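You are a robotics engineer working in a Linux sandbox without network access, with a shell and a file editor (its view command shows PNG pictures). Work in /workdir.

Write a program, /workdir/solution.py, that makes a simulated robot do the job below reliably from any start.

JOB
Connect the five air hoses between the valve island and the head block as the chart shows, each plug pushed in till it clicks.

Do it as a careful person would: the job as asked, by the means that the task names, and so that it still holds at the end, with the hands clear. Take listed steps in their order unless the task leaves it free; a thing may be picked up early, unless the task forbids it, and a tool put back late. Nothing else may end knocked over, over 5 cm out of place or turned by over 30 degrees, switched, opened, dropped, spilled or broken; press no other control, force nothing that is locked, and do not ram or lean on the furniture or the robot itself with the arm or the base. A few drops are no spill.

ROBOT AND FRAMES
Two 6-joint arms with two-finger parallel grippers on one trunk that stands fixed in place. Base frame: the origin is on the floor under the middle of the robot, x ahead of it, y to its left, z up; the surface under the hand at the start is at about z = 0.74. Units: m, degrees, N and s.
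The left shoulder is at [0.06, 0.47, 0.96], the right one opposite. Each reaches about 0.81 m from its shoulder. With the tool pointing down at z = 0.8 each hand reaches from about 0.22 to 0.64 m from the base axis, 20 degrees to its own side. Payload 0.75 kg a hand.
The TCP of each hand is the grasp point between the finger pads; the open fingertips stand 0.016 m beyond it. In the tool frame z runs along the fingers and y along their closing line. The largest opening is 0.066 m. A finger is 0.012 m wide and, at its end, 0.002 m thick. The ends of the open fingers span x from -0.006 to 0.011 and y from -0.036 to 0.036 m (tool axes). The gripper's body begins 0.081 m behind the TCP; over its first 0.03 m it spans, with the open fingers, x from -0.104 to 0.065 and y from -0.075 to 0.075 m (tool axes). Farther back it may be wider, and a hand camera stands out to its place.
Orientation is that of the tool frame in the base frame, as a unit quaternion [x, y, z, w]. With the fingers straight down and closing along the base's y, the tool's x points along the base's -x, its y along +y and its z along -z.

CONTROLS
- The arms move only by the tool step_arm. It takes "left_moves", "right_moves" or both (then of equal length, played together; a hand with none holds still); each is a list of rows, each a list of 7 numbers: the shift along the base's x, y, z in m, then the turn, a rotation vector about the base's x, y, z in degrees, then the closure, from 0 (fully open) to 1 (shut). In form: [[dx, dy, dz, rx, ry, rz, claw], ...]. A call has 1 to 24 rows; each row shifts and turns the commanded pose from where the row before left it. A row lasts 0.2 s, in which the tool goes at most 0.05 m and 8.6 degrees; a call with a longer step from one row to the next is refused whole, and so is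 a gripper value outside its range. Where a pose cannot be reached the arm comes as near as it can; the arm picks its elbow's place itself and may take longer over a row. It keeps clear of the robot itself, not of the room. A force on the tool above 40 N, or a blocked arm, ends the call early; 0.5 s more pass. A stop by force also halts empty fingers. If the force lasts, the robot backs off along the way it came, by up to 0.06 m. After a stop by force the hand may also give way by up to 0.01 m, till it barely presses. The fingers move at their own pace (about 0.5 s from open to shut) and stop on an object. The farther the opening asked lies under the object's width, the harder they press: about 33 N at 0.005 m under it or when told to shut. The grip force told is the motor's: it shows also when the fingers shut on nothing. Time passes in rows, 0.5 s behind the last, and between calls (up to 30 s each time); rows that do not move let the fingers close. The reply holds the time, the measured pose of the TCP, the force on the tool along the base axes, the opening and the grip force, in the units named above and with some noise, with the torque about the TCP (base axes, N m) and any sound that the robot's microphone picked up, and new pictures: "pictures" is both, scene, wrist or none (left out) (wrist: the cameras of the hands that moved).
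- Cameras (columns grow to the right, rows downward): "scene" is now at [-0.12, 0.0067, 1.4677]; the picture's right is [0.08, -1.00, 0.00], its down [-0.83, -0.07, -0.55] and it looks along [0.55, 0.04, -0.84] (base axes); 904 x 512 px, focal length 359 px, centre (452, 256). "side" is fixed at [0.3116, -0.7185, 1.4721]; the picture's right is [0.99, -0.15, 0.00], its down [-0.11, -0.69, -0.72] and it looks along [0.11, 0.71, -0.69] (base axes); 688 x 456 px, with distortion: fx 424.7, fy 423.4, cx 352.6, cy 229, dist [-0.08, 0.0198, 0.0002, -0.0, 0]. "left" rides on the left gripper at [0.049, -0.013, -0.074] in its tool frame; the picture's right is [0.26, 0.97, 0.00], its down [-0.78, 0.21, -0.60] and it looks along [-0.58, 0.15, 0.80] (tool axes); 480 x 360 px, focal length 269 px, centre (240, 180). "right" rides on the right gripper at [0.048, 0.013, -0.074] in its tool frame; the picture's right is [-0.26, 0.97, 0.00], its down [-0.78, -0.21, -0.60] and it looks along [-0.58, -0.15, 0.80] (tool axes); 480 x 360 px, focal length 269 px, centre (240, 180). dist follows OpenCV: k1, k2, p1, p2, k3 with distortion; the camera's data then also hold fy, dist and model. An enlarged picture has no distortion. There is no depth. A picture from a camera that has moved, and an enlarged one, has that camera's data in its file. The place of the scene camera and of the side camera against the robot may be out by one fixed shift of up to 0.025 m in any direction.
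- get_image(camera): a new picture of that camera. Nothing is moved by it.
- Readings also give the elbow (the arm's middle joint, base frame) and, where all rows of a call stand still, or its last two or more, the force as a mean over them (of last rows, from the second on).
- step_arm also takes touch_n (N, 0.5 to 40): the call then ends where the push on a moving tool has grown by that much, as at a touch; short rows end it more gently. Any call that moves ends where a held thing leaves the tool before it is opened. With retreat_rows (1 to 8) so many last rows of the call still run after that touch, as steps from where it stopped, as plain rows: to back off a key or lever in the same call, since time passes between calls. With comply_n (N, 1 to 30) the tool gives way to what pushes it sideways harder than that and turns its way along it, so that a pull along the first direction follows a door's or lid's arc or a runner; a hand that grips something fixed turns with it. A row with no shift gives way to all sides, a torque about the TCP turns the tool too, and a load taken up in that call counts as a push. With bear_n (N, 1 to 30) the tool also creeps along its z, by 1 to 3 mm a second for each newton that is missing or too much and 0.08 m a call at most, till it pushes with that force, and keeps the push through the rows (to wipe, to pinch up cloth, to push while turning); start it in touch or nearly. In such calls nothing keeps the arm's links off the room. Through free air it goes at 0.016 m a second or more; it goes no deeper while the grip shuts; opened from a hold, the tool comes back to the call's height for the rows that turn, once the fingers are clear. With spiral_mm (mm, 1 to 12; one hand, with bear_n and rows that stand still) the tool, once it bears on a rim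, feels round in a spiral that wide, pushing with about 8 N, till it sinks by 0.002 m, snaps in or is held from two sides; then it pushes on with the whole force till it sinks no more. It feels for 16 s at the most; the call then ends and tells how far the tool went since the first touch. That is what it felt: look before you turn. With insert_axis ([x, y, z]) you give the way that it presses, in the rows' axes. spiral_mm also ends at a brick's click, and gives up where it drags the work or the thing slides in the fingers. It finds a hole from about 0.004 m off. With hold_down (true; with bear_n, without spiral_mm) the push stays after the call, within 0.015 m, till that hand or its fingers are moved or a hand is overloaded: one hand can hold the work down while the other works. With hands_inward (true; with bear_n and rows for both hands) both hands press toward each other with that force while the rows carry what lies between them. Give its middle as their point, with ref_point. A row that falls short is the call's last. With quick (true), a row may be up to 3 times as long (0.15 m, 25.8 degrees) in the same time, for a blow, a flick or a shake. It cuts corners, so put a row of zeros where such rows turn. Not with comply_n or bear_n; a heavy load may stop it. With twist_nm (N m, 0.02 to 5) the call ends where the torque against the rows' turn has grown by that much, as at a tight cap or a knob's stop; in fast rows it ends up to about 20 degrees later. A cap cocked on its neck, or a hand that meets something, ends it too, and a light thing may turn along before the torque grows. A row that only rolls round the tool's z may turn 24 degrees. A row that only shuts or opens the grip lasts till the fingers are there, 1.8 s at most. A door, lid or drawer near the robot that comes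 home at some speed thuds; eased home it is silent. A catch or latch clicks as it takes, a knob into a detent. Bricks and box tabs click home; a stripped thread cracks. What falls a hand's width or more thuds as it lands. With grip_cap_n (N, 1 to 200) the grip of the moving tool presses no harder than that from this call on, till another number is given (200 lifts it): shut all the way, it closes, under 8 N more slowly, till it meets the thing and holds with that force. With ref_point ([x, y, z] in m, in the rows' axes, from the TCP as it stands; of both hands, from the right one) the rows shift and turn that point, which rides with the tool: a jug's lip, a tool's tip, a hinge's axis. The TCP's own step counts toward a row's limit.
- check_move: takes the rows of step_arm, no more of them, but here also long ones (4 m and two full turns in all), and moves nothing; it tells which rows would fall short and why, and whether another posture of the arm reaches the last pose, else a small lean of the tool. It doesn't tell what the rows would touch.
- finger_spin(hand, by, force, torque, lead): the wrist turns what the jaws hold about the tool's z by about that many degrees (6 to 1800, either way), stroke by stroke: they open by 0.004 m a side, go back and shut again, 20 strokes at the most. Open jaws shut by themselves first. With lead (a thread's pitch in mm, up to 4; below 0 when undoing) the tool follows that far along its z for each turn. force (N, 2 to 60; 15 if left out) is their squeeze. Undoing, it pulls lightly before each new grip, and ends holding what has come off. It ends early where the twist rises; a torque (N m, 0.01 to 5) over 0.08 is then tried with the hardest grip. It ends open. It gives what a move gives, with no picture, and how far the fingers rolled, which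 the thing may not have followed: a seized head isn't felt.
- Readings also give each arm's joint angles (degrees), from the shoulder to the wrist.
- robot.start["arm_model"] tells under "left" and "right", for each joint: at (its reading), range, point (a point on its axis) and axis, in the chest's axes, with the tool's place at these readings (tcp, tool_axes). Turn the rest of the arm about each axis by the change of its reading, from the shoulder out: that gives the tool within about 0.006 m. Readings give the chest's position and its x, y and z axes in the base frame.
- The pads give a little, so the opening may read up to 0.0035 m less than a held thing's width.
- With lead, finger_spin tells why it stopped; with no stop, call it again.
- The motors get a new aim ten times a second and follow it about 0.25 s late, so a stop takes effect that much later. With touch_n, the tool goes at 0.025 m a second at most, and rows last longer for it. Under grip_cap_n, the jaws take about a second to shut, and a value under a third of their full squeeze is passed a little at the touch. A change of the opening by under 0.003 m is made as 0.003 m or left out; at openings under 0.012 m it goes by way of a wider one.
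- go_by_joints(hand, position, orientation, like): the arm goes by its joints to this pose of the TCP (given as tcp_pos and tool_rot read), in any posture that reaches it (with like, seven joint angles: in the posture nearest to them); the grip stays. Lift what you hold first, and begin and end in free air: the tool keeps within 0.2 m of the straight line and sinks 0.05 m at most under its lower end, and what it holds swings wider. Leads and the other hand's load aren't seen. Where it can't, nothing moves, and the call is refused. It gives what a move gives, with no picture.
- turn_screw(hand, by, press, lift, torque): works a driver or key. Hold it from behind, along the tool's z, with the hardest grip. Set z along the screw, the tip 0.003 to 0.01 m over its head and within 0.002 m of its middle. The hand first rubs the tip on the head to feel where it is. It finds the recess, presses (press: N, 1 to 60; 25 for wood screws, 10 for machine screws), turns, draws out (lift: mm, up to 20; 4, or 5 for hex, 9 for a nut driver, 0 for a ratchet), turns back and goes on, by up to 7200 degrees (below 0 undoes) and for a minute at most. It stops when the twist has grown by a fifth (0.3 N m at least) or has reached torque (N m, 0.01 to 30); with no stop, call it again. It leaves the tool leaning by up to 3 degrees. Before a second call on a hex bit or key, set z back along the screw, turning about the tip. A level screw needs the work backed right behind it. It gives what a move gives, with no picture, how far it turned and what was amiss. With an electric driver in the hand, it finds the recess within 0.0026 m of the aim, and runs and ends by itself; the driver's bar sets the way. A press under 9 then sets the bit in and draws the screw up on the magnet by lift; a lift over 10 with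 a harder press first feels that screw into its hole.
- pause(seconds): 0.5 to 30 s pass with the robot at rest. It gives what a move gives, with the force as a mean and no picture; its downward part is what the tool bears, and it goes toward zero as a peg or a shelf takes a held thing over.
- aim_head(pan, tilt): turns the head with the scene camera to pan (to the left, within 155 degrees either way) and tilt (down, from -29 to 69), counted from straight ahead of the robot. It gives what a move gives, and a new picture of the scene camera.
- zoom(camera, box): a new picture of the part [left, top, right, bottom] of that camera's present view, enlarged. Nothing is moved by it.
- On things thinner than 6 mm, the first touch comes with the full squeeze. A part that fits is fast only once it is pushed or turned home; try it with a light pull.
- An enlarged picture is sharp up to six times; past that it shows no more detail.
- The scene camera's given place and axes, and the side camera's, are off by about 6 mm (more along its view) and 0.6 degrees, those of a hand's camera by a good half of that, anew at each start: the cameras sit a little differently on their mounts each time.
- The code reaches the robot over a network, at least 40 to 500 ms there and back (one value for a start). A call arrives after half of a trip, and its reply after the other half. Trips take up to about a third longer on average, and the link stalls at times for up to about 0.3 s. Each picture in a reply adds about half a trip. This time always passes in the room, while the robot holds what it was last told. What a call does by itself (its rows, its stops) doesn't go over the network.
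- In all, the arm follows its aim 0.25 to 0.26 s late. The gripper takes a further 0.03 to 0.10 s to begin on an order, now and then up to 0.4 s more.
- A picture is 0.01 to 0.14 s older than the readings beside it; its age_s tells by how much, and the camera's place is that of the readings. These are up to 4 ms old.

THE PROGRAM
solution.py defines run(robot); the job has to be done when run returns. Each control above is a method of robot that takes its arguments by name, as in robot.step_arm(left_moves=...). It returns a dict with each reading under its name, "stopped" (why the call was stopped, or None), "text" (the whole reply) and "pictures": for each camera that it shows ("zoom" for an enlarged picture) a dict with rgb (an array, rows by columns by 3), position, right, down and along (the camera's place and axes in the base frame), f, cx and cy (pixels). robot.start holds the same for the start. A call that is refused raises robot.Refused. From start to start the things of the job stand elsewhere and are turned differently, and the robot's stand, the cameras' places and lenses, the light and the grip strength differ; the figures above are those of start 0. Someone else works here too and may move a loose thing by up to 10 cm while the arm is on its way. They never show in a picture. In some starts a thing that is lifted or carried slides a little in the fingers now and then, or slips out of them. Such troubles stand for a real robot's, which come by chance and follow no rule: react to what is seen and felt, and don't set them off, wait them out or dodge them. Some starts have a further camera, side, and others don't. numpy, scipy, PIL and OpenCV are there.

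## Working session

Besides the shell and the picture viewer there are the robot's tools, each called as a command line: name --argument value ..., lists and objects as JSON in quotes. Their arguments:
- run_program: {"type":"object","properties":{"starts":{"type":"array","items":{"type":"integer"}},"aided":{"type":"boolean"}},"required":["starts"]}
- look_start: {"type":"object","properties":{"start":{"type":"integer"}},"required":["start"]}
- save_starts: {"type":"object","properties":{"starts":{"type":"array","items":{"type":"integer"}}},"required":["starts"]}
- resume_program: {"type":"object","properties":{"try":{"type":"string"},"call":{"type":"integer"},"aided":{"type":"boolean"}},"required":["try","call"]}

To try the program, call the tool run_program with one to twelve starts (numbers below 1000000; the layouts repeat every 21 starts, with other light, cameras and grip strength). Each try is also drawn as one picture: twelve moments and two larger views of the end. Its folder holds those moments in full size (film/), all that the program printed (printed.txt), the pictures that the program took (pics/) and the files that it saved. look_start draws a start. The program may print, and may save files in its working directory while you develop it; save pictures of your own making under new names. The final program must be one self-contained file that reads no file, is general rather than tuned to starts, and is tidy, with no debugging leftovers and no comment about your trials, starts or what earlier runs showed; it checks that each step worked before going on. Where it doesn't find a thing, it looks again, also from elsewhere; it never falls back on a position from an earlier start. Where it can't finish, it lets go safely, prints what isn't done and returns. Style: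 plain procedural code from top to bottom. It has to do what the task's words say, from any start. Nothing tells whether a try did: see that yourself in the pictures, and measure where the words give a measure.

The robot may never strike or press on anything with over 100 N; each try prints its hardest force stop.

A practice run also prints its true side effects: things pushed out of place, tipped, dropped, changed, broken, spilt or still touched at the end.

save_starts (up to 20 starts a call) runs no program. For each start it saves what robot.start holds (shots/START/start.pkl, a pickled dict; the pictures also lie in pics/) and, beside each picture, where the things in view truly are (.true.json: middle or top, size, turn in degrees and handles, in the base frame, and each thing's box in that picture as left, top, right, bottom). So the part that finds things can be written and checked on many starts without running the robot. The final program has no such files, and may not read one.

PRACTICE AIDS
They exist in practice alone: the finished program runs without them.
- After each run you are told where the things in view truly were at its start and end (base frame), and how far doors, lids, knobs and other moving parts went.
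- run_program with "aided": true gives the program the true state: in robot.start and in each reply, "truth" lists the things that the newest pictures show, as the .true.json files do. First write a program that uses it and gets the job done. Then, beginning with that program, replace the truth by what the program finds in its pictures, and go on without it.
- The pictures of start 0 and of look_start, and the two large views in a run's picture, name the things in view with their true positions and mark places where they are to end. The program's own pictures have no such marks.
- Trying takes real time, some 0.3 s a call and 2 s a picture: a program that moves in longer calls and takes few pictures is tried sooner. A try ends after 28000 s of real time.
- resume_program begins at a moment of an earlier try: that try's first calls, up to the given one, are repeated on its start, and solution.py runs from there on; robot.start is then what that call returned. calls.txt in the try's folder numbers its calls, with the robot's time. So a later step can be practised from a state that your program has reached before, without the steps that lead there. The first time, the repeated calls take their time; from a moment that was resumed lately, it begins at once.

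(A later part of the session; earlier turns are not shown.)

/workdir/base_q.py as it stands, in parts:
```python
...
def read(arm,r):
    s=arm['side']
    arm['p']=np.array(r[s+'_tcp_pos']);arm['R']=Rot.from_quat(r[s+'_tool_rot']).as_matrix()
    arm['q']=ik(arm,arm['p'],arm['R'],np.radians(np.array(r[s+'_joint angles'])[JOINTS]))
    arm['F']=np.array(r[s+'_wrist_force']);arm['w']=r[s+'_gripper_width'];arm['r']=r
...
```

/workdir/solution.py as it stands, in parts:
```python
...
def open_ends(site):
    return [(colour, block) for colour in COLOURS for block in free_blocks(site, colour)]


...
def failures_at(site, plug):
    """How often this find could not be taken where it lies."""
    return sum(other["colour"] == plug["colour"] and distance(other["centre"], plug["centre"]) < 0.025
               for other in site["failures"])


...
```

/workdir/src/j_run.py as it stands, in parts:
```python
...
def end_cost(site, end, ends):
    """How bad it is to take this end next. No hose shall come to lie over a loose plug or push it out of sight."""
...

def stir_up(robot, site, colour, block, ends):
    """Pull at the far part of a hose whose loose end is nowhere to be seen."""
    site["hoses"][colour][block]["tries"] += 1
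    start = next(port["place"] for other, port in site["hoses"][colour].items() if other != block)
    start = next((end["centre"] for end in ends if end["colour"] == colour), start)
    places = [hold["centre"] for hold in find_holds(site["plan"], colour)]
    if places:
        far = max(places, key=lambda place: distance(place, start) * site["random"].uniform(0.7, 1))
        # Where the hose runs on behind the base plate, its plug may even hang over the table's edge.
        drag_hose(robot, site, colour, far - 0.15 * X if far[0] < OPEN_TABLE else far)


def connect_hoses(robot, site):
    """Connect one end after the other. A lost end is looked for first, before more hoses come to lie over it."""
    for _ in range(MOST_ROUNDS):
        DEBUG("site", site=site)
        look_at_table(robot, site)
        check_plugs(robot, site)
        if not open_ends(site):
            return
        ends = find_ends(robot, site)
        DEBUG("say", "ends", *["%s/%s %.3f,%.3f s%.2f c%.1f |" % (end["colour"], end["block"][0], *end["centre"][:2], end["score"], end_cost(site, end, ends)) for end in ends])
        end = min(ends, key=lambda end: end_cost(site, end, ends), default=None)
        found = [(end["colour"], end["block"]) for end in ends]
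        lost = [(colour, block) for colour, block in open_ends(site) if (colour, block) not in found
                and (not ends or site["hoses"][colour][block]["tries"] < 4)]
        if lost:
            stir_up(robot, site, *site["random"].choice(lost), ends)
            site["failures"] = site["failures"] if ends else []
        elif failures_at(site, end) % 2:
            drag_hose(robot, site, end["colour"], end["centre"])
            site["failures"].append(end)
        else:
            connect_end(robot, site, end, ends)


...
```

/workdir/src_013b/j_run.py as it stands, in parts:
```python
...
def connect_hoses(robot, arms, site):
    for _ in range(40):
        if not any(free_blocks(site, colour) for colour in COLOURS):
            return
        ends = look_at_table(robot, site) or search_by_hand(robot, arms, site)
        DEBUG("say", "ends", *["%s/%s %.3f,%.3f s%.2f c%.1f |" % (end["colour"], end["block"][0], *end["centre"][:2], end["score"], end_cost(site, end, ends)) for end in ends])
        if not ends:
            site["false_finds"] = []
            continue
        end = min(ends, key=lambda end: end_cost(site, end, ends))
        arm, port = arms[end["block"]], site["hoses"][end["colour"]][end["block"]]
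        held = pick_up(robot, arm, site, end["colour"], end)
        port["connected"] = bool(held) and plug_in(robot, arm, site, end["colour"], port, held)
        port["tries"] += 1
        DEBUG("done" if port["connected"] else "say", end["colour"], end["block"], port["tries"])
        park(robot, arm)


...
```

```bash
cd /workdir && cp -r src src_040 && for s in 2044 2084 2011 2054 2063 2003 2020 2009 2049 2096 2012 2095; do python3 tr.py 040_start$s | grep -E "==|DRAG|STOP|HEARD|miss|FAR| e0|w0\.0|!" ; done | cut -c1-240; grep -h -B12 -A6 STOP runs/040_start2084/trace.txt runs/032_start140/trace.txt | cut -c1-200; grep -h face runs/040_*/trace.txt | awk '{print $5,$6}' | sort | head -4
```

```text
== 040_start2044
== 040_start2084
475 t884 e1 g(yelL 0.30,0.15 y78 0/22/0)... w12.7 h(3,11 t23) lined snap19 DONE <STOP stopped in row 3 (right hand):> A1.4
== 040_start2011
== 040_start2054
172 t314 e10 DRAG(red 0.174 -0.169 0.741 'right',   0.265, -0.002, 0.747 ) w2.5 LAY
== 040_start2063
52 t71 e10 g(greL 0.49,0.15 y84 0/10/-18) l1.05 l1.01 g(greL 0.50,0.15 y84 0/0/-24) l1.04 l.99 l1.01 w0.0
121 t201 e9 DRAG(green 0.502 0.147 0.747 'left',   0.48 , 0.076, 0.747 ) w3.5 LAY
== 040_start2003
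79 t158 e10 DRAG(blue 0.513 0.215 0.747 'left',   0.486, 0.125, 0.747 ) w3.3 LAY
305 t648 e6 g(blaR 0.28,-0.28 y-60 0/22/-12)... w13.3 h(3,14 t21) h(3,14 t22) h(3,15 t22) lined miss h(3,15 t22) h(3,14 t23) h(3,14 t22) lined h(3,14 t22) h(3,15 t21) h(3,15 t22) lined h(3,14 t22) h(3,14 t23) lined snap19 DONE
== 040_start2020
522 t948 e1 DRAG(black 0.444 0.054 0.747 'left',   0.33 , 0.026, 0.747 ) w2.5 LAY
== 040_start2009
== 040_start2049
== 040_start2096
186 t337 e9 DRAG(red 0.173 -0.169 0.742 'right',   0.237, -0.084, 0.747 ) w2.9 LAY
== 040_start2012
180 t379 e9 DRAG(red 0.172 -0.168 0.741 'right',   0.25 , -0.059, 0.747 ) w3.2 LAY
== 040_start2095
 563 1035.0 AGAIN left 0.5 True
 571 1047.5  regrip [-0.6  0.2 -0.3] 0.0127
 572 1048.9   press 10 [11.728  0.028 -0.243] [-16.9, 4.1, -3.8] 
 573 1050.2   press 18 [11.947 -0.328 -0.189] [-21.2, 6.3, -3.3] 
 574 1051.6   press 22 [12.367 -0.418 -0.371] [-17.0, 1.9, -3.1] 
 575 1052.9   press 25 [12.457 -0.633 -0.418] [-24.9, 13.8, -4.1] 
 576 1054.2   press 0 [12.42  -0.252 -0.143] [-2.8, 3.4, 2.3] 
 576 1054.2 AGAIN left 0.8 True
 586 1074.3  regrip [2.2 0.4 2.9] 0.0127
 587 1075.6   press 10 [15.755 -0.091  2.61 ] [-16.1, -4.0, 1.8] 
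 588 1077.0   press 18 [15.926  0.043  2.459] [-18.6, -1.3, 1.7] 
 589 1078.3   press 22 [17.053  0.062  2.705] [-20.4, -2.1, 0.8] 
 590 1079.6 STOP stopped in row 3 (right hand): the force on the tool passed its limit at 40 N (the readings are from after the stop); the commanded pose is now the me [ 0.522 -0.068  0.797]
 590 1079.6   press 25 [16.892 -0.325  2.608] [1.0, 1.3, 2.7] 
 591 1081.0   press 0 [16.735 -0.271  2.611] [-12.2, -13.1, -0.9] 
 591 1081.0 AGAIN right 1.4 True
 599 1093.5  regrip [0.  0.1 0.2] 0.0127
 600 1094.8   press 10 [12.961 -0.064 -0.047] [-17.7, -5.3, -1.5] 
 601 1096.2   press 18 [13.262  0.034 -0.147] [-24.0, -3.8, -2.2] 
--
 161  347.9  step [-4.448 -0.279  0.359]
 162  349.6  step [-1.343  0.403 -1.241]
 163  351.2  step [ 0.454 -0.108 -1.141]
 164  353.0  step [ 2.604 -0.211 -0.135]
 165  354.6   press 2 [ 4.028 -0.301 -0.189] [-6.4, -4.0, 3.2] 
 166  356.2   press 4 [ 6.251 -0.557 -0.341] [-12.1, -7.3, 1.9] 
 167  357.8   press 7 [ 7.426 -0.555 -0.289] [-13.1, -3.9, 1.5] 
 168  359.4   press 10 [ 8.399 -1.027 -0.636] [-20.0, -9.1, 2.1] 
 169  361.1   press 13 [ 9.099 -1.098 -0.736] [-23.0, -8.4, 2.5] 
 170  362.7   press 16 [ 9.469 -1.102 -0.791] [-18.5, -2.3, 1.4] 
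 171  364.3   press 19 [10.197 -1.438 -0.836] [-25.9, -11.4, 1.1] 
 172  365.9   press 22 [11.298 -1.007 -0.537] [-33.6, -17.7, 1.9] 
 173  367.6 STOP stopped in row 3 (right hand): the force on the tool passed its limit at 40 N (the readings are from after the stop); the commanded pose is now the me [ 0.513 -0.061  0.796]
 173  367.6   press 25 [10.802 -0.067 -0.34 ] [-1.0, -0.8, 1.1] 
 174  369.2   press 0 [10.449 -0.325 -0.237] [-6.0, -5.2, -5.0] 
 176  373.9  lay down [ 0.434 -0.052  0.765] -35.0
 181  384.3 blue head 2
 190  413.0 ends red/v 0.325,0.172 s1.00 c6.0 | red/h 0.451,-0.330 s1.00 c13.8 | blue/v 0.534,0.257 s1.00 c3.0 | blue/h 0.439,-0.067 s1.00 c4.2 | yellow/v 0.221,0.279 s1.00 c-0.1 | yellow/h 0.219,-0.2
 191  415.2 grasp left yellow [0.221 0.279 0.748] 90 [ 0.  0. 24.] 0.00897987661942517
0.17 0.42
0.17 0.51
0.17 0.58
0.17 0.59
```

```bash
cd /workdir && python3 - <<'E'
p='src/j_run.py';s=open(p).read()
old=s[s.index('        end = min(ends, key=lambda end: end_cost'):s.index('        elif failures_at(site, end) % 2')]
new='''        if not ends:
            site["failures"] = []
        end = min(ends, key=lambda end: end_cost(site, end, ends), default=None)
        lost = lost_ends(site, ends)
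        if lost:
            stir_up(robot, site, *site["random"].choice(lost), ends)
'''
s=s.replace(old,new)
s=s.replace('''def stir_up(''','''def lost_ends(site, ends):
    """The open ends that were not found. One that has had several tries waits till no other end is left."""
    found = [(end["colour"], end["block"]) for end in ends]
    return [(colour, block) for colour, block in open_ends(site)
            if (colour, block) not in found and (not ends or site["hoses"][colour][block]["tries"] < 4)]


def stir_up(''')
open(p,'w').write(s)
E
python3 build.py final && python3 lint.py; grep -n -i -E "debug|truth|start [0-9]|trial|pickle|open\(" solution.py; diff final_021.py solution.py; cp solution.py final_040.py
```

```text
edge_model undefined {'groups'}
unused function run
450:            trials = random.multivariate_normal(mean, cover, count)
451:            steps = trials @ spread
454:            best = trials[np.argsort(0.05 * (trials ** 2).sum(axis=1) - strength @ weights)[:40]]
30a31,33
> # From this x on, the robot's base plate neither hides the table nor is in the hands' way.
> OPEN_TABLE = 0.27
> 
789c792,795
<     """Where the middle of a row of ports is for this arm, and how the face's frame appears by its readings."""
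---
>     """Where the middle of a row of ports is for this arm, and how the face's frame appears by its readings.
> 
>     The scene camera tells the distance to some centimetres only, so the row is looked for at several depths.
>     """
793,795c799,802
<         pic = hand_look(robot, arm, middle + corners((0, -0.14, -0.06), (0, 0.14, 0.06)))
<         row, clear = find_port_row(pic, colour, middle, -Z, (0.16, 0.08))
<         if clear < FAINTEST_RING:
---
>         pic = hand_look(robot, arm, middle + corners((-0.025, -0.15, -0.06), (0.025, 0.15, 0.06)))
>         finds = [find_port_row(pic, colour, middle + depth * X, -Z, (0.16, 0.1)) for depth in np.arange(-3, 4) / 60]
>         row, clear = max(finds, key=lambda find: find[1])
>         if clear < 2 * FAINTEST_RING:
798c805
<         if share > 0.3:
---
>         if share > 0.3 and (abs(place - middle) < (0.07, 0.07, 0.035)).all():
1155a1163,1169
> def beyond_open_table(site, points, swing=0.0):
>     """How far each point, with something that swings so far to its sides, lies outside the open part of the table."""
>     valve, head = (site["blocks"][block]["middle"] for block in RING_COLOURS)
>     aside = np.maximum(points[:, 1] - valve[1] - 0.17, head[1] - 0.22 - points[:, 1]) + swing
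>     return np.max([OPEN_TABLE - points[:, 0], 0.085 - before_faces(site, points), aside], axis=0, initial=0.0)
> 
> 
1163,1166c1177,1179
<     cost += 0.3 * np.linalg.norm(spots - arm["p"], axis=1) + 3 * np.maximum(0.085 - before_faces(site, points), 0)
<     valve, head = (site["blocks"][block]["middle"] for block in RING_COLOURS)
<     allowed = (spots[:, 0] > 0.27) & (before_faces(site, spots) > 0.085) & (way @ (arm["p"] - plug_place) >= 0)
<     allowed &= (spots[:, 1] < valve[1] + 0.17) & (spots[:, 1] > head[1] - 0.22)
---
>     cost += 0.3 * np.linalg.norm(spots - arm["p"], axis=1) + 15 * beyond_open_table(site, points)
>     cost += site["random"].uniform(0, 0.04, len(points))
>     allowed = (beyond_open_table(site, spots, lead) == 0) & (way @ (arm["p"] - plug_place) >= 0)
1168c1181,1184
<         allowed &= np.linalg.norm(spots - anchor, axis=1) < max(HOSE_LENGTH - 0.04 - lead, distance(arm["p"], anchor))
---
>         # The hose must not come taut, and it springs back where it is pushed together.
>         span, now = np.linalg.norm(spots - anchor, axis=1), distance(arm["p"], anchor)
>         allowed &= span < max(HOSE_LENGTH - 0.04 - lead, now)
>         cost += np.maximum(now - span, 0)
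1174c1190
<     taker = site["arms"][end["block"]]
---
>     taker, grasp = site["arms"][end["block"]], (0, GRASP_TILT, 0)
1182c1198
<         if within_reach(arm, p, R) and grasp_in_reach(taker, laid, (0, GRASP_TILT, 0)):
---
>         if grasp_room(site, laid, grasp) > 0.015 and within_reach(arm, p, R) and grasp_in_reach(taker, laid, grasp):
1206c1222
<     """Look at a hose from close by, set the fingertips on the table round it and shut them; False if it isn't held."""
---
>     """Look at a hose from close by, set the fingertips on the table round it and shut them; False if it is missed."""
1218,1221c1234,1238
<     if move(robot, arm, above, R, pace=0.01):
<         feel_way(robot, arm, above, below, R, 0.002, 0.003)
<         set_grip(robot, arm, 0.0)
<     return arm["opening"] == 0 and arm["width"] > 0.001
---
>     if not move(robot, arm, above, R, pace=0.01):
>         return False
>     feel_way(robot, arm, above, below, R, 0.002, 0.003)
>     set_grip(robot, arm, 0.0)
>     return True
1229a1247
>     site["failures"].append(hold)
1237,1238d1254
<     else:
<         site["failures"].append(hold)
1419c1435,1442
< def stir_up(robot, site):
---
> def lost_ends(site, ends):
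>     """The open ends that were not found. One that has had several tries waits till no other end is left."""
>     found = [(end["colour"], end["block"]) for end in ends]
>     return [(colour, block) for colour, block in open_ends(site)
>             if (colour, block) not in found and (not ends or site["hoses"][colour][block]["tries"] < 4)]
> 
> 
> def stir_up(robot, site, colour, block, ends):
1421c1444
<     colour, block = site["random"].choice(open_ends(site))
---
>     site["hoses"][colour][block]["tries"] += 1
1422a1446
>     start = next((end["centre"] for end in ends if end["colour"] == colour), start)
1426,1427c1450,1451
<         drag_hose(robot, site, colour, far)
<     site["failures"] = []
---
>         # Where the hose runs on behind the base plate, its plug may even hang over the table's edge.
>         drag_hose(robot, site, colour, far - 0.15 * X if far[0] < OPEN_TABLE else far)
1430a1455
>     """Connect one end after the other. A lost end is looked for first, before more hoses come to lie over it."""
1436a1462,1463
>         if not ends:
>             site["failures"] = []
1438,1439c1465,1467
<         if end is None:
<             stir_up(robot, site)
---
>         lost = lost_ends(site, ends)
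>         if lost:
>             stir_up(robot, site, *site["random"].choice(lost), ends)
```

```bash
cd /workdir && sed -i 's/\btrials\b/samples/g' src/e_fit.py && python3 build.py final && python3 lint.py; cp solution.py final_040.py; grep -n "samples" solution.py; md5sum solution.py
```

```text
edge_model undefined {'groups'}
unused function run
450:            samples = random.multivariate_normal(mean, cover, count)
451:            steps = samples @ spread
454:            best = samples[np.argsort(0.05 * (samples ** 2).sum(axis=1) - strength @ weights)[:40]]
952fa0d39c6141188bf27ccf3fd3f2f5  solution.py
```

run_program --starts '[145,146,147,148,149,150,151,152,153,154,156,157]'

```text
start 145: the program ran to its end; ended at 1066 s after 657 calls; force stops 0; side effects: none; picture: runs/041_start145/film.png
truly, at the start (base frame, m): red hose middle [0.331, -0.096, 0.743]; red plug middle [0.318, 0.16, 0.747], turned 2.0 degrees; red plug middle [0.34, -0.353, 0.747], turned 2.0 degrees; blue hose middle [0.455, 0.029, 0.743]; blue plug middle [0.49, 0.284, 0.747], turned -7.0 degrees; blue plug middle [0.423, -0.226, 0.747], turned -7.0 degrees; yellow hose middle [0.221, 0.006, 0.743]; yellow plug middle [0.227, 0.263, 0.747], turned -1.0 degrees; yellow plug middle [0.216, -0.251, 0.747], turned -1.0 degrees; green hose middle [0.394, -0.024, 0.743]; green plug middle [0.412, 0.233, 0.747], turned -4.0 degrees; green plug middle [0.375, -0.28, 0.747], turned -4.0 degrees; black hose middle [0.293, -0.009, 0.743]; black plug middle [0.281, 0.248, 0.747], turned 2.0 degrees; black plug middle [0.301, -0.266, 0.747], turned 2.0 degrees; splitter cube middle [0.505, -0.39, 0.752], turned -90.0 degrees
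truly, at the end (base frame, m): red hose middle [0.412, 0.009, 0.764]; red plug middle [0.52, 0.176, 0.78], turned -91.0 degrees; red plug middle [0.52, -0.11, 0.78], turned 89.0 degrees; blue hose middle [0.403, 0.002, 0.759]; blue plug middle [0.52, 0.134, 0.78], turned -90.0 degrees; blue plug middle [0.52, -0.068, 0.78], turned 89.0 degrees; yellow hose middle [0.412, -0.071, 0.767]; yellow plug middle [0.52, 0.092, 0.78], turned -90.0 degrees; yellow plug middle [0.52, -0.236, 0.78], turned -89.0 degrees; green hose middle [0.4, -0.057, 0.758]; green plug middle [0.52, 0.05, 0.78], turned -91.0 degrees; green plug middle [0.52, -0.152, 0.78], turned -89.0 degrees; black hose middle [0.401, -0.06, 0.763]; black plug middle [0.52, 0.008, 0.78], turned -90.0 degrees; black plug middle [0.52, -0.194, 0.78], turned -91.0 degrees; cube seat middle [0.505, -0.465, 0.753], turned -90.0 degrees
All five hoses are connected.

start 146: the program ran to its end; ended at 1288 s after 710 calls; force stops 0; side effects: none; picture: runs/041_start146/film.png
truly, at the start (base frame, m): red hose middle [0.349, -0.03, 0.743]; red plug middle [0.344, 0.227, 0.747], turned 1.0 degrees; red plug middle [0.35, -0.287, 0.747], turned 1.0 degrees; blue hose middle [0.44, 0.073, 0.743]; blue plug middle [0.46, 0.329, 0.747], turned -4.0 degrees; blue plug middle [0.424, -0.183, 0.747], turned -4.0 degrees; yellow hose middle [0.242, 0.008, 0.743]; yellow plug middle [0.254, 0.265, 0.747], turned -3.0 degrees; yellow plug middle [0.229, -0.249, 0.747], turned -3.0 degrees; green hose middle [0.467, -0.049, 0.743]; green plug middle [0.466, 0.208, 0.747], turned 0.0 degrees; green plug middle [0.467, -0.306, 0.747], turned 0.0 degrees; black hose middle [0.31, -0.002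, 0.743]; black plug middle [0.302, 0.255, 0.747], turned 1.0 degrees; black plug middle [0.314, -0.259, 0.747], turned 1.0 degrees; splitter cube middle [0.505, -0.34, 0.752], turned -90.0 degrees
truly, at the end (base frame, m): red hose middle [0.405, 0.077, 0.766]; red plug middle [0.52, 0.226, 0.78], turned -92.0 degrees; red plug middle [0.52, -0.06, 0.78], turned 90.0 degrees; blue hose middle [0.401, 0.075, 0.761]; blue plug middle [0.52, 0.184, 0.78], turned -90.0 degrees; blue plug middle [0.52, -0.018, 0.78], turned 89.0 degrees; yellow hose middle [0.412, -0.02, 0.763]; yellow plug middle [0.52, 0.142, 0.78], turned -90.0 degrees; yellow plug middle [0.52, -0.186, 0.78], turned 90.0 degrees; green hose middle [0.403, 0.005, 0.76]; green plug middle [0.52, 0.1, 0.78], turned -90.0 degrees; green plug middle [0.52, -0.102, 0.78], turned 88.0 degrees; black hose middle [0.394, -0.039, 0.76]; black plug middle [0.52, 0.058, 0.78], turned -90.0 degrees; black plug middle [0.52, -0.144, 0.78], turned 90.0 degrees; cube seat middle [0.505, -0.415, 0.753], turned -90.0 degrees
All five hoses are connected.

start 147: the program ran to its end; ended at 1067 s after 606 calls; force stops 0; side effects: none; picture: runs/041_start147/film.png
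truly, at the start (base frame, m): red hose middle [0.395, -0.145, 0.743]; red plug middle [0.379, 0.11, 0.747], turned -4.0 degrees; red plug middle [0.428, -0.4, 0.747], turned 9.0 degrees; blue hose middle [0.485, 0.017, 0.743]; blue plug middle [0.542, 0.267, 0.747], turned -13.0 degrees; blue plug middle [0.43, -0.234, 0.747], turned -18.0 degrees; yellow hose middle [0.243, 0.028, 0.743]; yellow plug middle [0.246, 0.285, 0.747], turned -1.0 degrees; yellow plug middle [0.239, -0.229, 0.747], turned -1.0 degrees; green hose middle [0.431, -0.064, 0.743]; green plug middle [0.384, 0.189, 0.747], turned 8.0 degrees; green plug middle [0.488, -0.314, 0.747], turned 13.0 degrees; black hose middle [0.334, 0.021, 0.743]; black plug middle [0.373, 0.275, 0.747], turned -16.0 degrees; black plug middle [0.298, -0.233, 0.747], turned -9.0 degrees
truly, at the end (base frame, m): red hose middle [0.405, 0.03, 0.761]; red plug middle [0.52, 0.176, 0.78], turned -90.0 degrees; red plug middle [0.52, -0.11, 0.78], turned 90.0 degrees; blue hose middle [0.394, 0.04, 0.759]; blue plug middle [0.52, 0.134, 0.78], turned -92.0 degrees; blue plug middle [0.52, -0.068, 0.78], turned 90.0 degrees; yellow hose middle [0.414, -0.072, 0.761]; yellow plug middle [0.52, 0.092, 0.78], turned -90.0 degrees; yellow plug middle [0.52, -0.236, 0.78], turned 89.0 degrees; green hose middle [0.403, -0.061, 0.761]; green plug middle [0.52, 0.05, 0.78], turned -90.0 degrees; green plug middle [0.52, -0.152, 0.78], turned 89.0 degrees; black hose middle [0.394, -0.084, 0.761]; black plug middle [0.52, 0.008, 0.78], turned -90.0 degrees; black plug middle [0.52, -0.194, 0.78], turned -89.0 degrees; cube seat middle [0.505, -0.465, 0.753], turned -90.0 degrees
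All five hoses are connected.

start 148: the program ran to its end; ended at 1076 s after 642 calls; force stops 0; side effects: none; picture: runs/041_start148/film.png
truly, at the start (base frame, m): red hose middle [0.35, -0.008, 0.743]; red plug middle [0.356, 0.249, 0.747], turned -2.0 degrees; red plug middle [0.339, -0.265, 0.747], turned -2.0 degrees; blue hose middle [0.458, 0.119, 0.743]; blue plug middle [0.428, 0.374, 0.747], turned 7.0 degrees; blue plug middle [0.492, -0.136, 0.747], turned 7.0 degrees; yellow hose middle [0.245, 0.133, 0.743]; yellow plug middle [0.269, 0.388, 0.747], turned -5.0 degrees; yellow plug middle [0.221, -0.123, 0.747], turned -5.0 degrees; green hose middle [0.389, 0.055, 0.743]; green plug middle [0.397, 0.312, 0.747], turned -2.0 degrees; green plug middle [0.38, -0.202, 0.747], turned -2.0 degrees; black hose middle [0.281, 0.042, 0.743]; black plug middle [0.293, 0.299, 0.747], turned -3.0 degrees; black plug middle [0.265, -0.215, 0.747], turned -3.0 degrees
truly, at the end (base frame, m): red hose middle [0.407, 0.115, 0.764]; red plug middle [0.52, 0.276, 0.78], turned -90.0 degrees; red plug middle [0.52, -0.01, 0.78], turned 89.0 degrees; blue hose middle [0.401, 0.113, 0.76]; blue plug middle [0.52, 0.234, 0.78], turned -90.0 degrees; blue plug middle [0.52, 0.032, 0.78], turned -36.0 degrees; yellow hose middle [0.415, 0.033, 0.761]; yellow plug middle [0.52, 0.192, 0.78], turned -90.0 degrees; yellow plug middle [0.52, -0.136, 0.78], turned 89.0 degrees; green hose middle [0.405, 0.069, 0.759]; green plug middle [0.52, 0.15, 0.78], turned -90.0 degrees; green plug middle [0.52, -0.052, 0.78], turned -90.0 degrees; black hose middle [0.406, 0.038, 0.758]; black plug middle [0.52, 0.108, 0.78], turned -90.0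 degrees; black plug middle [0.52, -0.094, 0.78], turned 90.0 degrees; cube seat middle [0.505, -0.365, 0.753], turned -90.0 degrees
All five hoses are connected.

start 149: the program ran to its end; ended at 920 s after 577 calls; force stops 0; side effects: none; picture: runs/041_start149/film.png
truly, at the start (base frame, m): red hose middle [0.337, -0.028, 0.743]; red plug middle [0.334, 0.229, 0.747], turned 0.0 degrees; red plug middle [0.336, -0.285, 0.747], turned 0.0 degrees; blue hose middle [0.441, -0.094, 0.743]; blue plug middle [0.438, 0.163, 0.747], turned 1.0 degrees; blue plug middle [0.448, -0.351, 0.747], turned 1.0 degrees; yellow hose middle [0.284, -0.141, 0.743]; yellow plug middle [0.259, 0.112, 0.747], turned 0.0 degrees; yellow plug middle [0.31, -0.394, 0.747], turned 2.0 degrees; green hose middle [0.403, -0.02, 0.743]; green plug middle [0.392, 0.237, 0.747], turned 2.0 degrees; green plug middle [0.412, -0.277, 0.747], turned 2.0 degrees; black hose middle [0.299, 0.016, 0.744]; black plug middle [0.29, 0.27, 0.747], turned -2.0 degrees; black plug middle [0.262, -0.232, 0.747], turned -24.0 degrees
truly, at the end (base frame, m): red hose middle [0.405, 0.03, 0.765]; red plug middle [0.52, 0.176, 0.78], turned -91.0 degrees; red plug middle [0.52, -0.11, 0.78], turned 88.0 degrees; blue hose middle [0.414, -0.011, 0.76]; blue plug middle [0.52, 0.134, 0.78], turned -90.0 degrees; blue plug middle [0.52, -0.068, 0.78], turned 89.0 degrees; yellow hose middle [0.413, -0.071, 0.761]; yellow plug middle [0.52, 0.092, 0.78], turned -90.0 degrees; yellow plug middle [0.52, -0.236, 0.78], turned 90.0 degrees; green hose middle [0.395, -0.051, 0.761]; green plug middle [0.52, 0.05, 0.78], turned -90.0 degrees; green plug middle [0.52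, -0.152, 0.78], turned 89.0 degrees; black hose middle [0.405, -0.059, 0.759]; black plug middle [0.52, 0.008, 0.78], turned -91.0 degrees; black plug middle [0.52, -0.194, 0.78], turned 90.0 degrees; cube seat middle [0.505, -0.465, 0.753], turned -90.0 degrees
All five hoses are connected.

start 150: the program ran to its end; ended at 1120 s after 630 calls; force stops 0; side effects: none; picture: runs/041_start150/film.png
truly, at the start (base frame, m): red hose middle [0.355, -0.103, 0.743]; red plug middle [0.328, 0.153, 0.747], turned 6.0 degrees; red plug middle [0.379, -0.359, 0.747], turned 6.0 degrees; blue hose middle [0.453, -0.028, 0.744]; blue plug middle [0.461, 0.228, 0.747], turned -2.0 degrees; blue plug middle [0.443, -0.285, 0.747], turned -1.0 degrees; yellow hose middle [0.224, -0.006, 0.743]; yellow plug middle [0.223, 0.251, 0.747], turned 0.0 degrees; yellow plug middle [0.224, -0.263, 0.747], turned 0.0 degrees; green hose middle [0.428, -0.014, 0.743]; green plug middle [0.376, 0.237, 0.747], turned 12.0 degrees; green plug middle [0.484, -0.265, 0.747], turned 12.0 degrees; black hose middle [0.284, 0.015, 0.743]; black plug middle [0.3, 0.271, 0.747], turned -4.0 degrees; black plug middle [0.264, -0.241, 0.747], turned -4.0 degrees
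truly, at the end (base frame, m): red hose middle [0.407, 0.022, 0.764]; red plug middle [0.52, 0.176, 0.78], turned -91.0 degrees; red plug middle [0.52, -0.11, 0.78], turned 89.0 degrees; blue hose middle [0.4, 0.008, 0.758]; blue plug middle [0.52, 0.134, 0.78], turned -91.0 degrees; blue plug middle [0.52, -0.068, 0.78], turned 90.0 degrees; yellow hose middle [0.414, -0.071, 0.761]; yellow plug middle [0.52, 0.092, 0.78], turned -90.0 degrees; yellow plug middle [0.52, -0.236, 0.78], turned 90.0 degrees; green hose middle [0.403, -0.035, 0.759]; green plug middle [0.52, 0.05, 0.78], turned -90.0 degrees; green plug middle [0.52, -0.152, 0.78], turned 90.0 degrees; black hose middle [0.394, -0.088, 0.76]; black plug middle [0.52, 0.008, 0.78], turned -90.0 degrees; black plug middle [0.52, -0.194, 0.78], turned -88.0 degrees; cube seat middle [0.505, -0.465, 0.753], turned -90.0 degrees
All five hoses are connected.

start 151: the program ran to its end; ended at 1070 s after 651 calls; force stops 0; side effects: none; picture: runs/041_start151/film.png
truly, at the start (base frame, m): red hose middle [0.347, 0.033, 0.744]; red plug middle [0.371, 0.287, 0.747], turned -1.0 degrees; red plug middle [0.322, -0.219, 0.747], turned 6.0 degrees; blue hose middle [0.42, -0.079, 0.743]; blue plug middle [0.354, 0.166, 0.747], turned 23.0 degrees; blue plug middle [0.439, -0.334, 0.747], turned 1.0 degrees; yellow hose middle [0.234, -0.059, 0.743]; yellow plug middle [0.255, 0.197, 0.747], turned -5.0 degrees; yellow plug middle [0.213, -0.315, 0.747], turned -5.0 degrees; green hose middle [0.459, 0.022, 0.743]; green plug middle [0.421, 0.276, 0.747], turned 11.0 degrees; green plug middle [0.493, -0.232, 0.747], turned 8.0 degrees; black hose middle [0.346, -0.046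, 0.743]; black plug middle [0.3, 0.206, 0.747], turned 8.0 degrees; black plug middle [0.389, -0.299, 0.747], turned 10.0 degrees; splitter cube middle [0.505, -0.39, 0.752], turned -90.0 degrees
truly, at the end (base frame, m): red hose middle [0.406, 0.028, 0.757]; red plug middle [0.52, 0.176, 0.78], turned -91.0 degrees; red plug middle [0.52, -0.11, 0.78], turned 89.0 degrees; blue hose middle [0.408, 0.002, 0.766]; blue plug middle [0.52, 0.134, 0.78], turned -90.0 degrees; blue plug middle [0.52, -0.068, 0.78], turned 89.0 degrees; yellow hose middle [0.413, -0.068, 0.761]; yellow plug middle [0.52, 0.092, 0.78], turned -90.0 degrees; yellow plug middle [0.52, -0.236, 0.78], turned 89.0 degrees; green hose middle [0.397, -0.047, 0.762]; green plug middle [0.52, 0.05, 0.78], turned -90.0 degrees; green plug middle [0.52, -0.152, 0.78], turned -88.0 degrees; black hose middle [0.398, -0.073, 0.76]; black plug middle [0.52, 0.008, 0.78], turned -90.0 degrees; black plug middle [0.52, -0.194, 0.78], turned -90.0 degrees; cube seat middle [0.505, -0.465, 0.753], turned -90.0 degrees
All five hoses are connected.

start 152: the program ran to its end; ended at 1311 s after 700 calls; force stops 0; side effects: none; picture: runs/041_start152/film.png
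truly, at the start (base frame, m): red hose middle [0.34, 0.01, 0.743]; red plug middle [0.335, 0.267, 0.747], turned 1.0 degrees; red plug middle [0.34, -0.247, 0.747], turned 1.0 degrees; blue hose middle [0.495, 0.017, 0.743]; blue plug middle [0.516, 0.273, 0.747], turned -5.0 degrees; blue plug middle [0.475, -0.24, 0.747], turned -5.0 degrees; yellow hose middle [0.309, -0.126, 0.743]; yellow plug middle [0.311, 0.131, 0.747], turned 0.0 degrees; yellow plug middle [0.307, -0.383, 0.747], turned 0.0 degrees; green hose middle [0.455, -0.108, 0.743]; green plug middle [0.495, 0.146, 0.747], turned -9.0 degrees; green plug middle [0.415, -0.362, 0.747], turned -9.0 degrees; black hose middle [0.255, -0.05, 0.743]; black plug middle [0.287, 0.205, 0.747], turned -8.0 degrees; black plug middle [0.22, -0.304, 0.747], turned -7.0 degrees; splitter cube middle [0.505, -0.39, 0.752], turned -90.0 degrees
truly, at the end (base frame, m): red hose middle [0.406, 0.028, 0.76]; red plug middle [0.52, 0.176, 0.78], turned -89.0 degrees; red plug middle [0.52, -0.11, 0.78], turned 89.0 degrees; blue hose middle [0.394, 0.028, 0.76]; blue plug middle [0.52, 0.134, 0.78], turned -89.0 degrees; blue plug middle [0.52, -0.068, 0.78], turned 89.0 degrees; yellow hose middle [0.413, -0.071, 0.765]; yellow plug middle [0.52, 0.092, 0.78], turned -90.0 degrees; yellow plug middle [0.52, -0.236, 0.78], turned 89.0 degrees; green hose middle [0.394, -0.048, 0.759]; green plug middle [0.52, 0.05, 0.78], turned -90.0 degrees; green plug middle [0.52, -0.152, 0.78], turned -90.0 degrees; black hose middle [0.397, -0.076, 0.759]; black plug middle [0.52, 0.008, 0.78], turned -90.0 degrees; black plug middle [0.52, -0.194, 0.78], turned -90.0 degrees; cube seat middle [0.505, -0.465, 0.753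], turned -90.0 degrees
All five hoses are connected.

start 153: the program ran to its end; ended at 965 s after 605 calls; force stops 0; side effects: none; picture: runs/041_start153/film.png
truly, at the start (base frame, m): red hose middle [0.454, -0.148, 0.744]; red plug middle [0.512, 0.101, 0.747], turned -25.0 degrees; red plug middle [0.408, -0.401, 0.747], turned -9.0 degrees; blue hose middle [0.484, -0.041, 0.743]; blue plug middle [0.482, 0.216, 0.747], turned -1.0 degrees; blue plug middle [0.489, -0.298, 0.747], turned 1.0 degrees; yellow hose middle [0.264, -0.104, 0.743]; yellow plug middle [0.271, 0.153, 0.747], turned -2.0 degrees; yellow plug middle [0.257, -0.361, 0.747], turned -1.0 degrees; green hose middle [0.395, -0.036, 0.743]; green plug middle [0.408, 0.221, 0.747], turned -3.0 degrees; green plug middle [0.381, -0.293, 0.747], turned -3.0 degrees; black hose middle [0.296, 0.02, 0.743]; black plug middle [0.309, 0.276, 0.747], turned -4.0 degrees; black plug middle [0.307, -0.236, 0.747], turned 12.0 degrees; splitter cube middle [0.505, -0.39, 0.752], turned -90.0 degrees
truly, at the end (base frame, m): red hose middle [0.415, 0.008, 0.759]; red plug middle [0.52, 0.176, 0.78], turned -90.0 degrees; red plug middle [0.52, -0.11, 0.78], turned 90.0 degrees; blue hose middle [0.394, 0.027, 0.757]; blue plug middle [0.52, 0.134, 0.78], turned -90.0 degrees; blue plug middle [0.52, -0.068, 0.78], turned 90.0 degrees; yellow hose middle [0.414, -0.067, 0.761]; yellow plug middle [0.52, 0.092, 0.78], turned -89.0 degrees; yellow plug middle [0.52, -0.236, 0.78], turned 89.0 degrees; green hose middle [0.399, -0.026, 0.761]; green plug middle [0.52, 0.05, 0.78], turned -91.0 degrees; green plug middle [0.52, -0.152, 0.78], turned -90.0 degrees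; black hose middle [0.394, -0.087, 0.76]; black plug middle [0.52, 0.008, 0.78], turned -90.0 degrees; black plug middle [0.52, -0.194, 0.78], turned -87.0 degrees; cube seat middle [0.505, -0.465, 0.753], turned -90.0 degrees
All five hoses are connected.

start 154: the program ran to its end; ended at 1075 s after 629 calls; force stops 0; side effects: none; picture: runs/041_start154/film.png
truly, at the start (base frame, m): red hose middle [0.349, -0.112, 0.746]; red plug middle [0.34, 0.142, 0.747], turned 175.0 degrees; red plug middle [0.408, -0.361, 0.747], turned 17.0 degrees; blue hose middle [0.456, -0.005, 0.744]; blue plug middle [0.435, 0.251, 0.747], turned 3.0 degrees; blue plug middle [0.488, -0.26, 0.747], turned 3.0 degrees; yellow hose middle [0.295, 0.034, 0.743]; yellow plug middle [0.325, 0.289, 0.747], turned -7.0 degrees; yellow plug middle [0.266, -0.221, 0.747], turned -7.0 degrees; green hose middle [0.458, -0.058, 0.743]; green plug middle [0.473, 0.196, 0.747], turned 0.0 degrees; green plug middle [0.434, -0.312, 0.747], turned -1.0 degrees; black hose middle [0.398, -0.129, 0.743]; black plug middle [0.461, 0.119, 0.747], turned -24.0 degrees; black plug middle [0.341, -0.38, 0.747], turned -10.0 degrees; splitter cube middle [0.505, -0.39, 0.752], turned -90.0 degrees
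truly, at the end (base frame, m): red hose middle [0.407, 0.013, 0.763]; red plug middle [0.52, 0.176, 0.78], turned -90.0 degrees; red plug middle [0.52, -0.11, 0.78], turned 89.0 degrees; blue hose middle [0.408, 0.002, 0.758]; blue plug middle [0.52, 0.134, 0.78], turned -90.0 degrees; blue plug middle [0.52, -0.068, 0.78], turned 90.0 degrees; yellow hose middle [0.415, -0.063, 0.761]; yellow plug middle [0.52, 0.092, 0.78], turned -91.0 degrees; yellow plug middle [0.52, -0.236, 0.78], turned 88.0 degrees; green hose middle [0.407, -0.021, 0.759]; green plug middle [0.52, 0.05, 0.78], turned -91.0 degrees; green plug middle [0.52, -0.152, 0.78], turned 90.0 degrees; black hose middle [0.405, -0.058, 0.761]; black plug middle [0.52, 0.008, 0.78], turned -90.0 degrees; black plug middle [0.52, -0.194, 0.78], turned 90.0 degrees; cube seat middle [0.505, -0.465, 0.753], turned -90.0 degrees
All five hoses are connected.

start 156: the program ran to its end; ended at 1148 s after 670 calls; force stops 0; side effects: none; picture: runs/041_start156/film.png
truly, at the start (base frame, m): red hose middle [0.342, -0.022, 0.743]; red plug middle [0.344, 0.235, 0.747], turned -1.0 degrees; red plug middle [0.335, -0.279, 0.747], turned -1.0 degrees; blue hose middle [0.479, -0.042, 0.743]; blue plug middle [0.498, 0.214, 0.747], turned -4.0 degrees; blue plug middle [0.463, -0.298, 0.747], turned -4.0 degrees; yellow hose middle [0.229, -0.1, 0.743]; yellow plug middle [0.218, 0.156, 0.747], turned 3.0 degrees; yellow plug middle [0.24, -0.357, 0.747], turned 3.0 degrees; green hose middle [0.408, 0.032, 0.743]; green plug middle [0.428, 0.288, 0.747], turned -5.0 degrees; green plug middle [0.387, -0.224, 0.747], turned -5.0 degrees; black hose middle [0.289, 0.034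, 0.743]; black plug middle [0.304, 0.29, 0.747], turned -4.0 degrees; black plug middle [0.268, -0.222, 0.747], turned -4.0 degrees; splitter cube middle [0.505, -0.39, 0.752], turned -90.0 degrees
truly, at the end (base frame, m): red hose middle [0.404, 0.03, 0.765]; red plug middle [0.52, 0.176, 0.78], turned -91.0 degrees; red plug middle [0.52, -0.11, 0.78], turned 89.0 degrees; blue hose middle [0.404, -0.004, 0.762]; blue plug middle [0.52, 0.134, 0.78], turned -90.0 degrees; blue plug middle [0.52, -0.068, 0.78], turned 89.0 degrees; yellow hose middle [0.414, -0.069, 0.764]; yellow plug middle [0.52, 0.092, 0.78], turned -92.0 degrees; yellow plug middle [0.52, -0.236, 0.78], turned 90.0 degrees; green hose middle [0.399, -0.043, 0.759]; green plug middle [0.52, 0.05, 0.78], turned -90.0 degrees; green plug middle [0.52, -0.152, 0.78], turned -90.0 degrees; black hose middle [0.399, -0.069, 0.76]; black plug middle [0.52, 0.008, 0.78], turned -90.0 degrees; black plug middle [0.52, -0.194, 0.78], turned 91.0 degrees; cube seat middle [0.505, -0.465, 0.753], turned -90.0 degrees
All five hoses are connected.

start 157: the program ran to its end; ended at 1110 s after 676 calls; force stops 0; side effects: none; picture: runs/041_start157/film.png
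truly, at the start (base frame, m): red hose middle [0.381, -0.08, 0.746]; red plug middle [0.347, 0.173, 0.747], turned 178.0 degrees; red plug middle [0.438, -0.331, 0.747], turned 10.0 degrees; blue hose middle [0.489, 0.015, 0.743]; blue plug middle [0.482, 0.272, 0.747], turned 2.0 degrees; blue plug middle [0.498, -0.242, 0.747], turned 2.0 degrees; yellow hose middle [0.224, 0.065, 0.743]; yellow plug middle [0.228, 0.322, 0.747], turned -1.0 degrees; yellow plug middle [0.22, -0.192, 0.747], turned -1.0 degrees; green hose middle [0.415, -0.036, 0.743]; green plug middle [0.472, 0.21, 0.747], turned -8.0 degrees; green plug middle [0.356, -0.282, 0.747], turned -4.0 degrees; black hose middle [0.387, 0.03, 0.744]; black plug middle [0.426, 0.282, 0.747], turned 1.0 degrees; black plug middle [0.324, -0.218, 0.747], turned -10.0 degrees; splitter cube middle [0.505, -0.34, 0.752], turned -90.0 degrees
truly, at the end (base frame, m): red hose middle [0.408, 0.08, 0.76]; red plug middle [0.52, 0.226, 0.78], turned 89.0 degrees; red plug middle [0.52, -0.06, 0.78], turned 90.0 degrees; blue hose middle [0.412, 0.051, 0.759]; blue plug middle [0.52, 0.184, 0.78], turned -89.0 degrees; blue plug middle [0.52, -0.018, 0.78], turned 82.0 degrees; yellow hose middle [0.419, -0.008, 0.761]; yellow plug middle [0.52, 0.142, 0.78], turned -91.0 degrees; yellow plug middle [0.52, -0.186, 0.78], turned 90.0 degrees; green hose middle [0.405, 0.015, 0.763]; green plug middle [0.52, 0.1, 0.78], turned -90.0 degrees; green plug middle [0.52, -0.102, 0.78], turned 89.0 degrees; black hose middle [0.408, -0.002, 0.76]; black plug middle [0.52, 0.058, 0.78], turned -90.0 degrees; black plug middle [0.52, -0.144, 0.78], turned -90.0 degrees; cube seat middle [0.505, -0.415, 0.753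], turned -90.0 degrees
All five hoses are connected.
```

```bash
cd /workdir && md5sum solution.py final_040.py && wc -l solution.py && ls runs | tail -15 && ls runs/041_start148 && for d in runs/041_*; do echo "== $d"; cat $d/printed.txt | tail -8; done
```

```text
952fa0d39c6141188bf27ccf3fd3f2f5  solution.py
952fa0d39c6141188bf27ccf3fd3f2f5  final_040.py
1513 solution.py
040_start2084
040_start2095
040_start2096
041_start145
041_start146
041_start147
041_start148
041_start149
041_start150
041_start151
041_start152
041_start153
041_start154
041_start156
041_start157
calls.txt
film
film.png
pics
printed.txt
solution.py
== runs/041_start145
All five hoses are connected.
== runs/041_start146
All five hoses are connected.
== runs/041_start147
All five hoses are connected.
== runs/041_start148
All five hoses are connected.
== runs/041_start149
All five hoses are connected.
== runs/041_start150
All five hoses are connected.
== runs/041_start151
All five hoses are connected.
== runs/041_start152
All five hoses are connected.
== runs/041_start153
All five hoses are connected.
== runs/041_start154
All five hoses are connected.
== runs/041_start156
All five hoses are connected.
== runs/041_start157
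All five hoses are connected.
```

View /workdir/runs/041_start148/film.png

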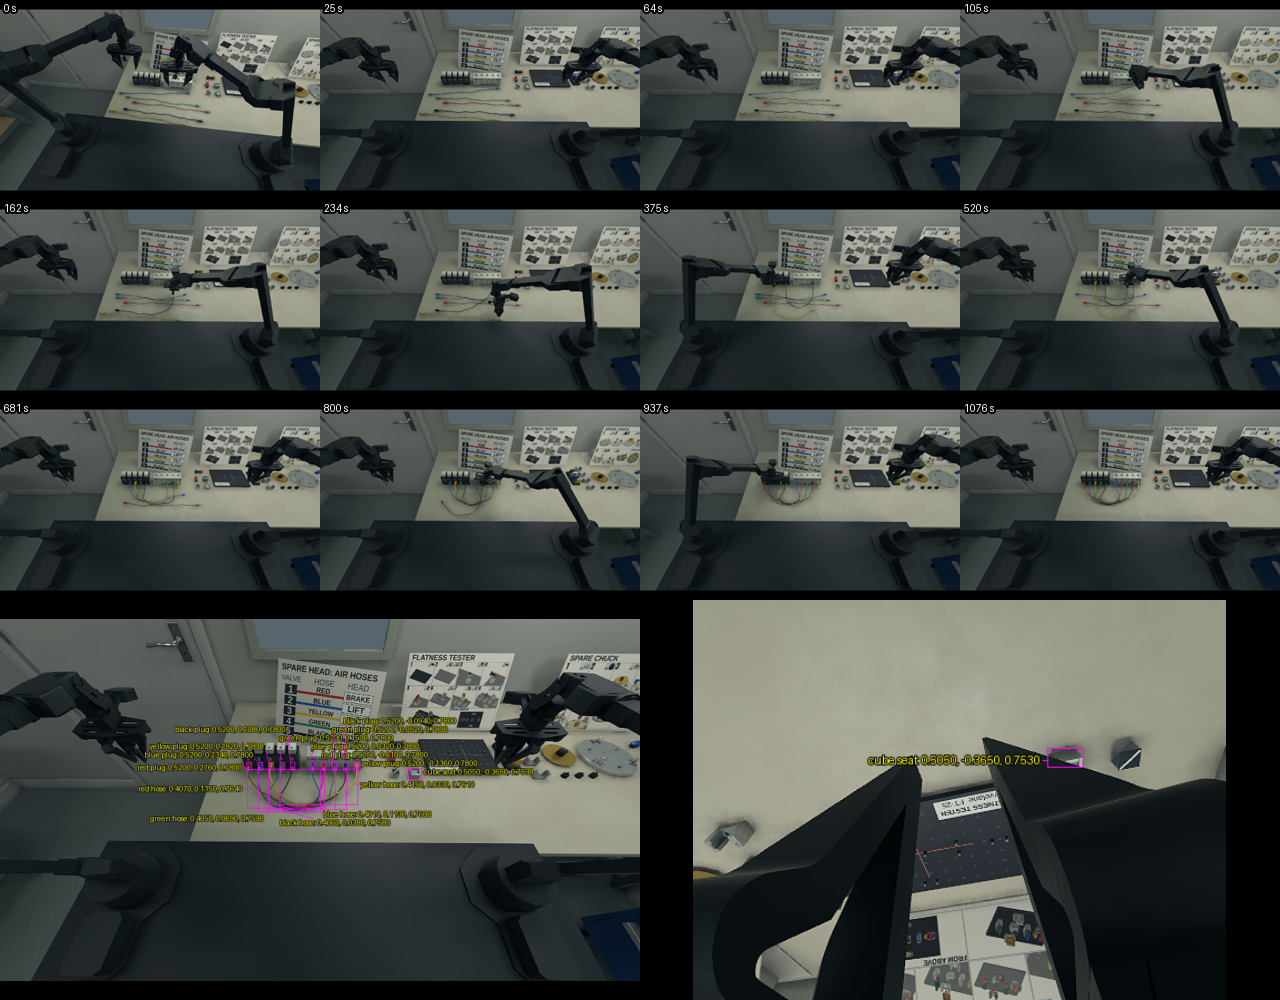

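```bash
cd /workdir/runs/041_start148 && ls film && ls pics | grep png | tail -24 && tail -30 calls.txt | cut -c1-200
```

```text
00_0s.png
01_25s.png
02_64s.png
03_105s.png
04_162s.png
05_234s.png
06_375s.png
07_520s.png
08_681s.png
09_800s.png
10_937s.png
11_1076s.png
442_right.png
444_right.png
446_zoom.png
451_zoom.png
456_zoom.png
458_zoom.png
461_zoom.png
480_zoom.png
485_right.png
487_right.png
489_zoom.png
494_zoom.png
499_zoom.png
501_zoom.png
503_zoom.png
523_zoom.png
527_left.png
529_left.png
531_zoom.png
537_zoom.png
542_zoom.png
544_zoom.png
546_zoom.png
564_zoom.png
613 1033.0 s step_arm
614 1034.2 s step_arm
615 1035.8 s step_arm
616 1036.9 s step_arm
617 1038.4 s step_arm
618 1040.0 s step_arm
619 1041.7 s step_arm
620 1043.3 s step_arm
621 1044.6 s step_arm
622 1045.8 s step_arm
623 1047.1 s step_arm
624 1048.4 s step_arm
625 1049.7 s step_arm
626 1051.1 s step_arm
627 1052.8 s step_arm
628 1053.8 s step_arm
629 1055.3 s step_arm
630 1057.0 s step_arm
631 1058.6 s step_arm
632 1060.3 s step_arm
633 1061.5 s step_arm
634 1062.8 s step_arm
635 1064.1 s step_arm
636 1065.3 s step_arm
637 1066.6 s step_arm
638 1067.8 s step_arm
639 1069.1 s step_arm
640 1070.8 s step_arm
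641 1072.2 s step_arm
642 1075.7 s step_arm
```

```bash
cd /workdir/runs/041_start148 && python3 -c "
from PIL import Image
a=Image.open('film/11_1076s.png').convert('RGB'); print(a.size)
w,h=a.size
c=a.crop((int(w*0.36),int(h*0.30),int(w*0.59),int(h*0.56))); c=c.resize((c.width*5,c.height*5),Image.LANCZOS)
ims=[Image.open('pics/'+n).convert('RGB') for n in ('523_zoom.png','564_zoom.png')]
print([i.size for i in ims])
ims=[i.resize((c.width//2,int(i.height*(c.width//2)/i.width))) for i in ims]
H=c.height+max(i.height for i in ims)
o=Image.new('RGB',(c.width,H)); o.paste(c,(0,0))
for k,i in enumerate(ims): o.paste(i,(k*c.width//2,c.height))
o.save('/tmp/check148.png')
"
```

```text
(640, 400)
[(904, 512), (904, 512)]
```

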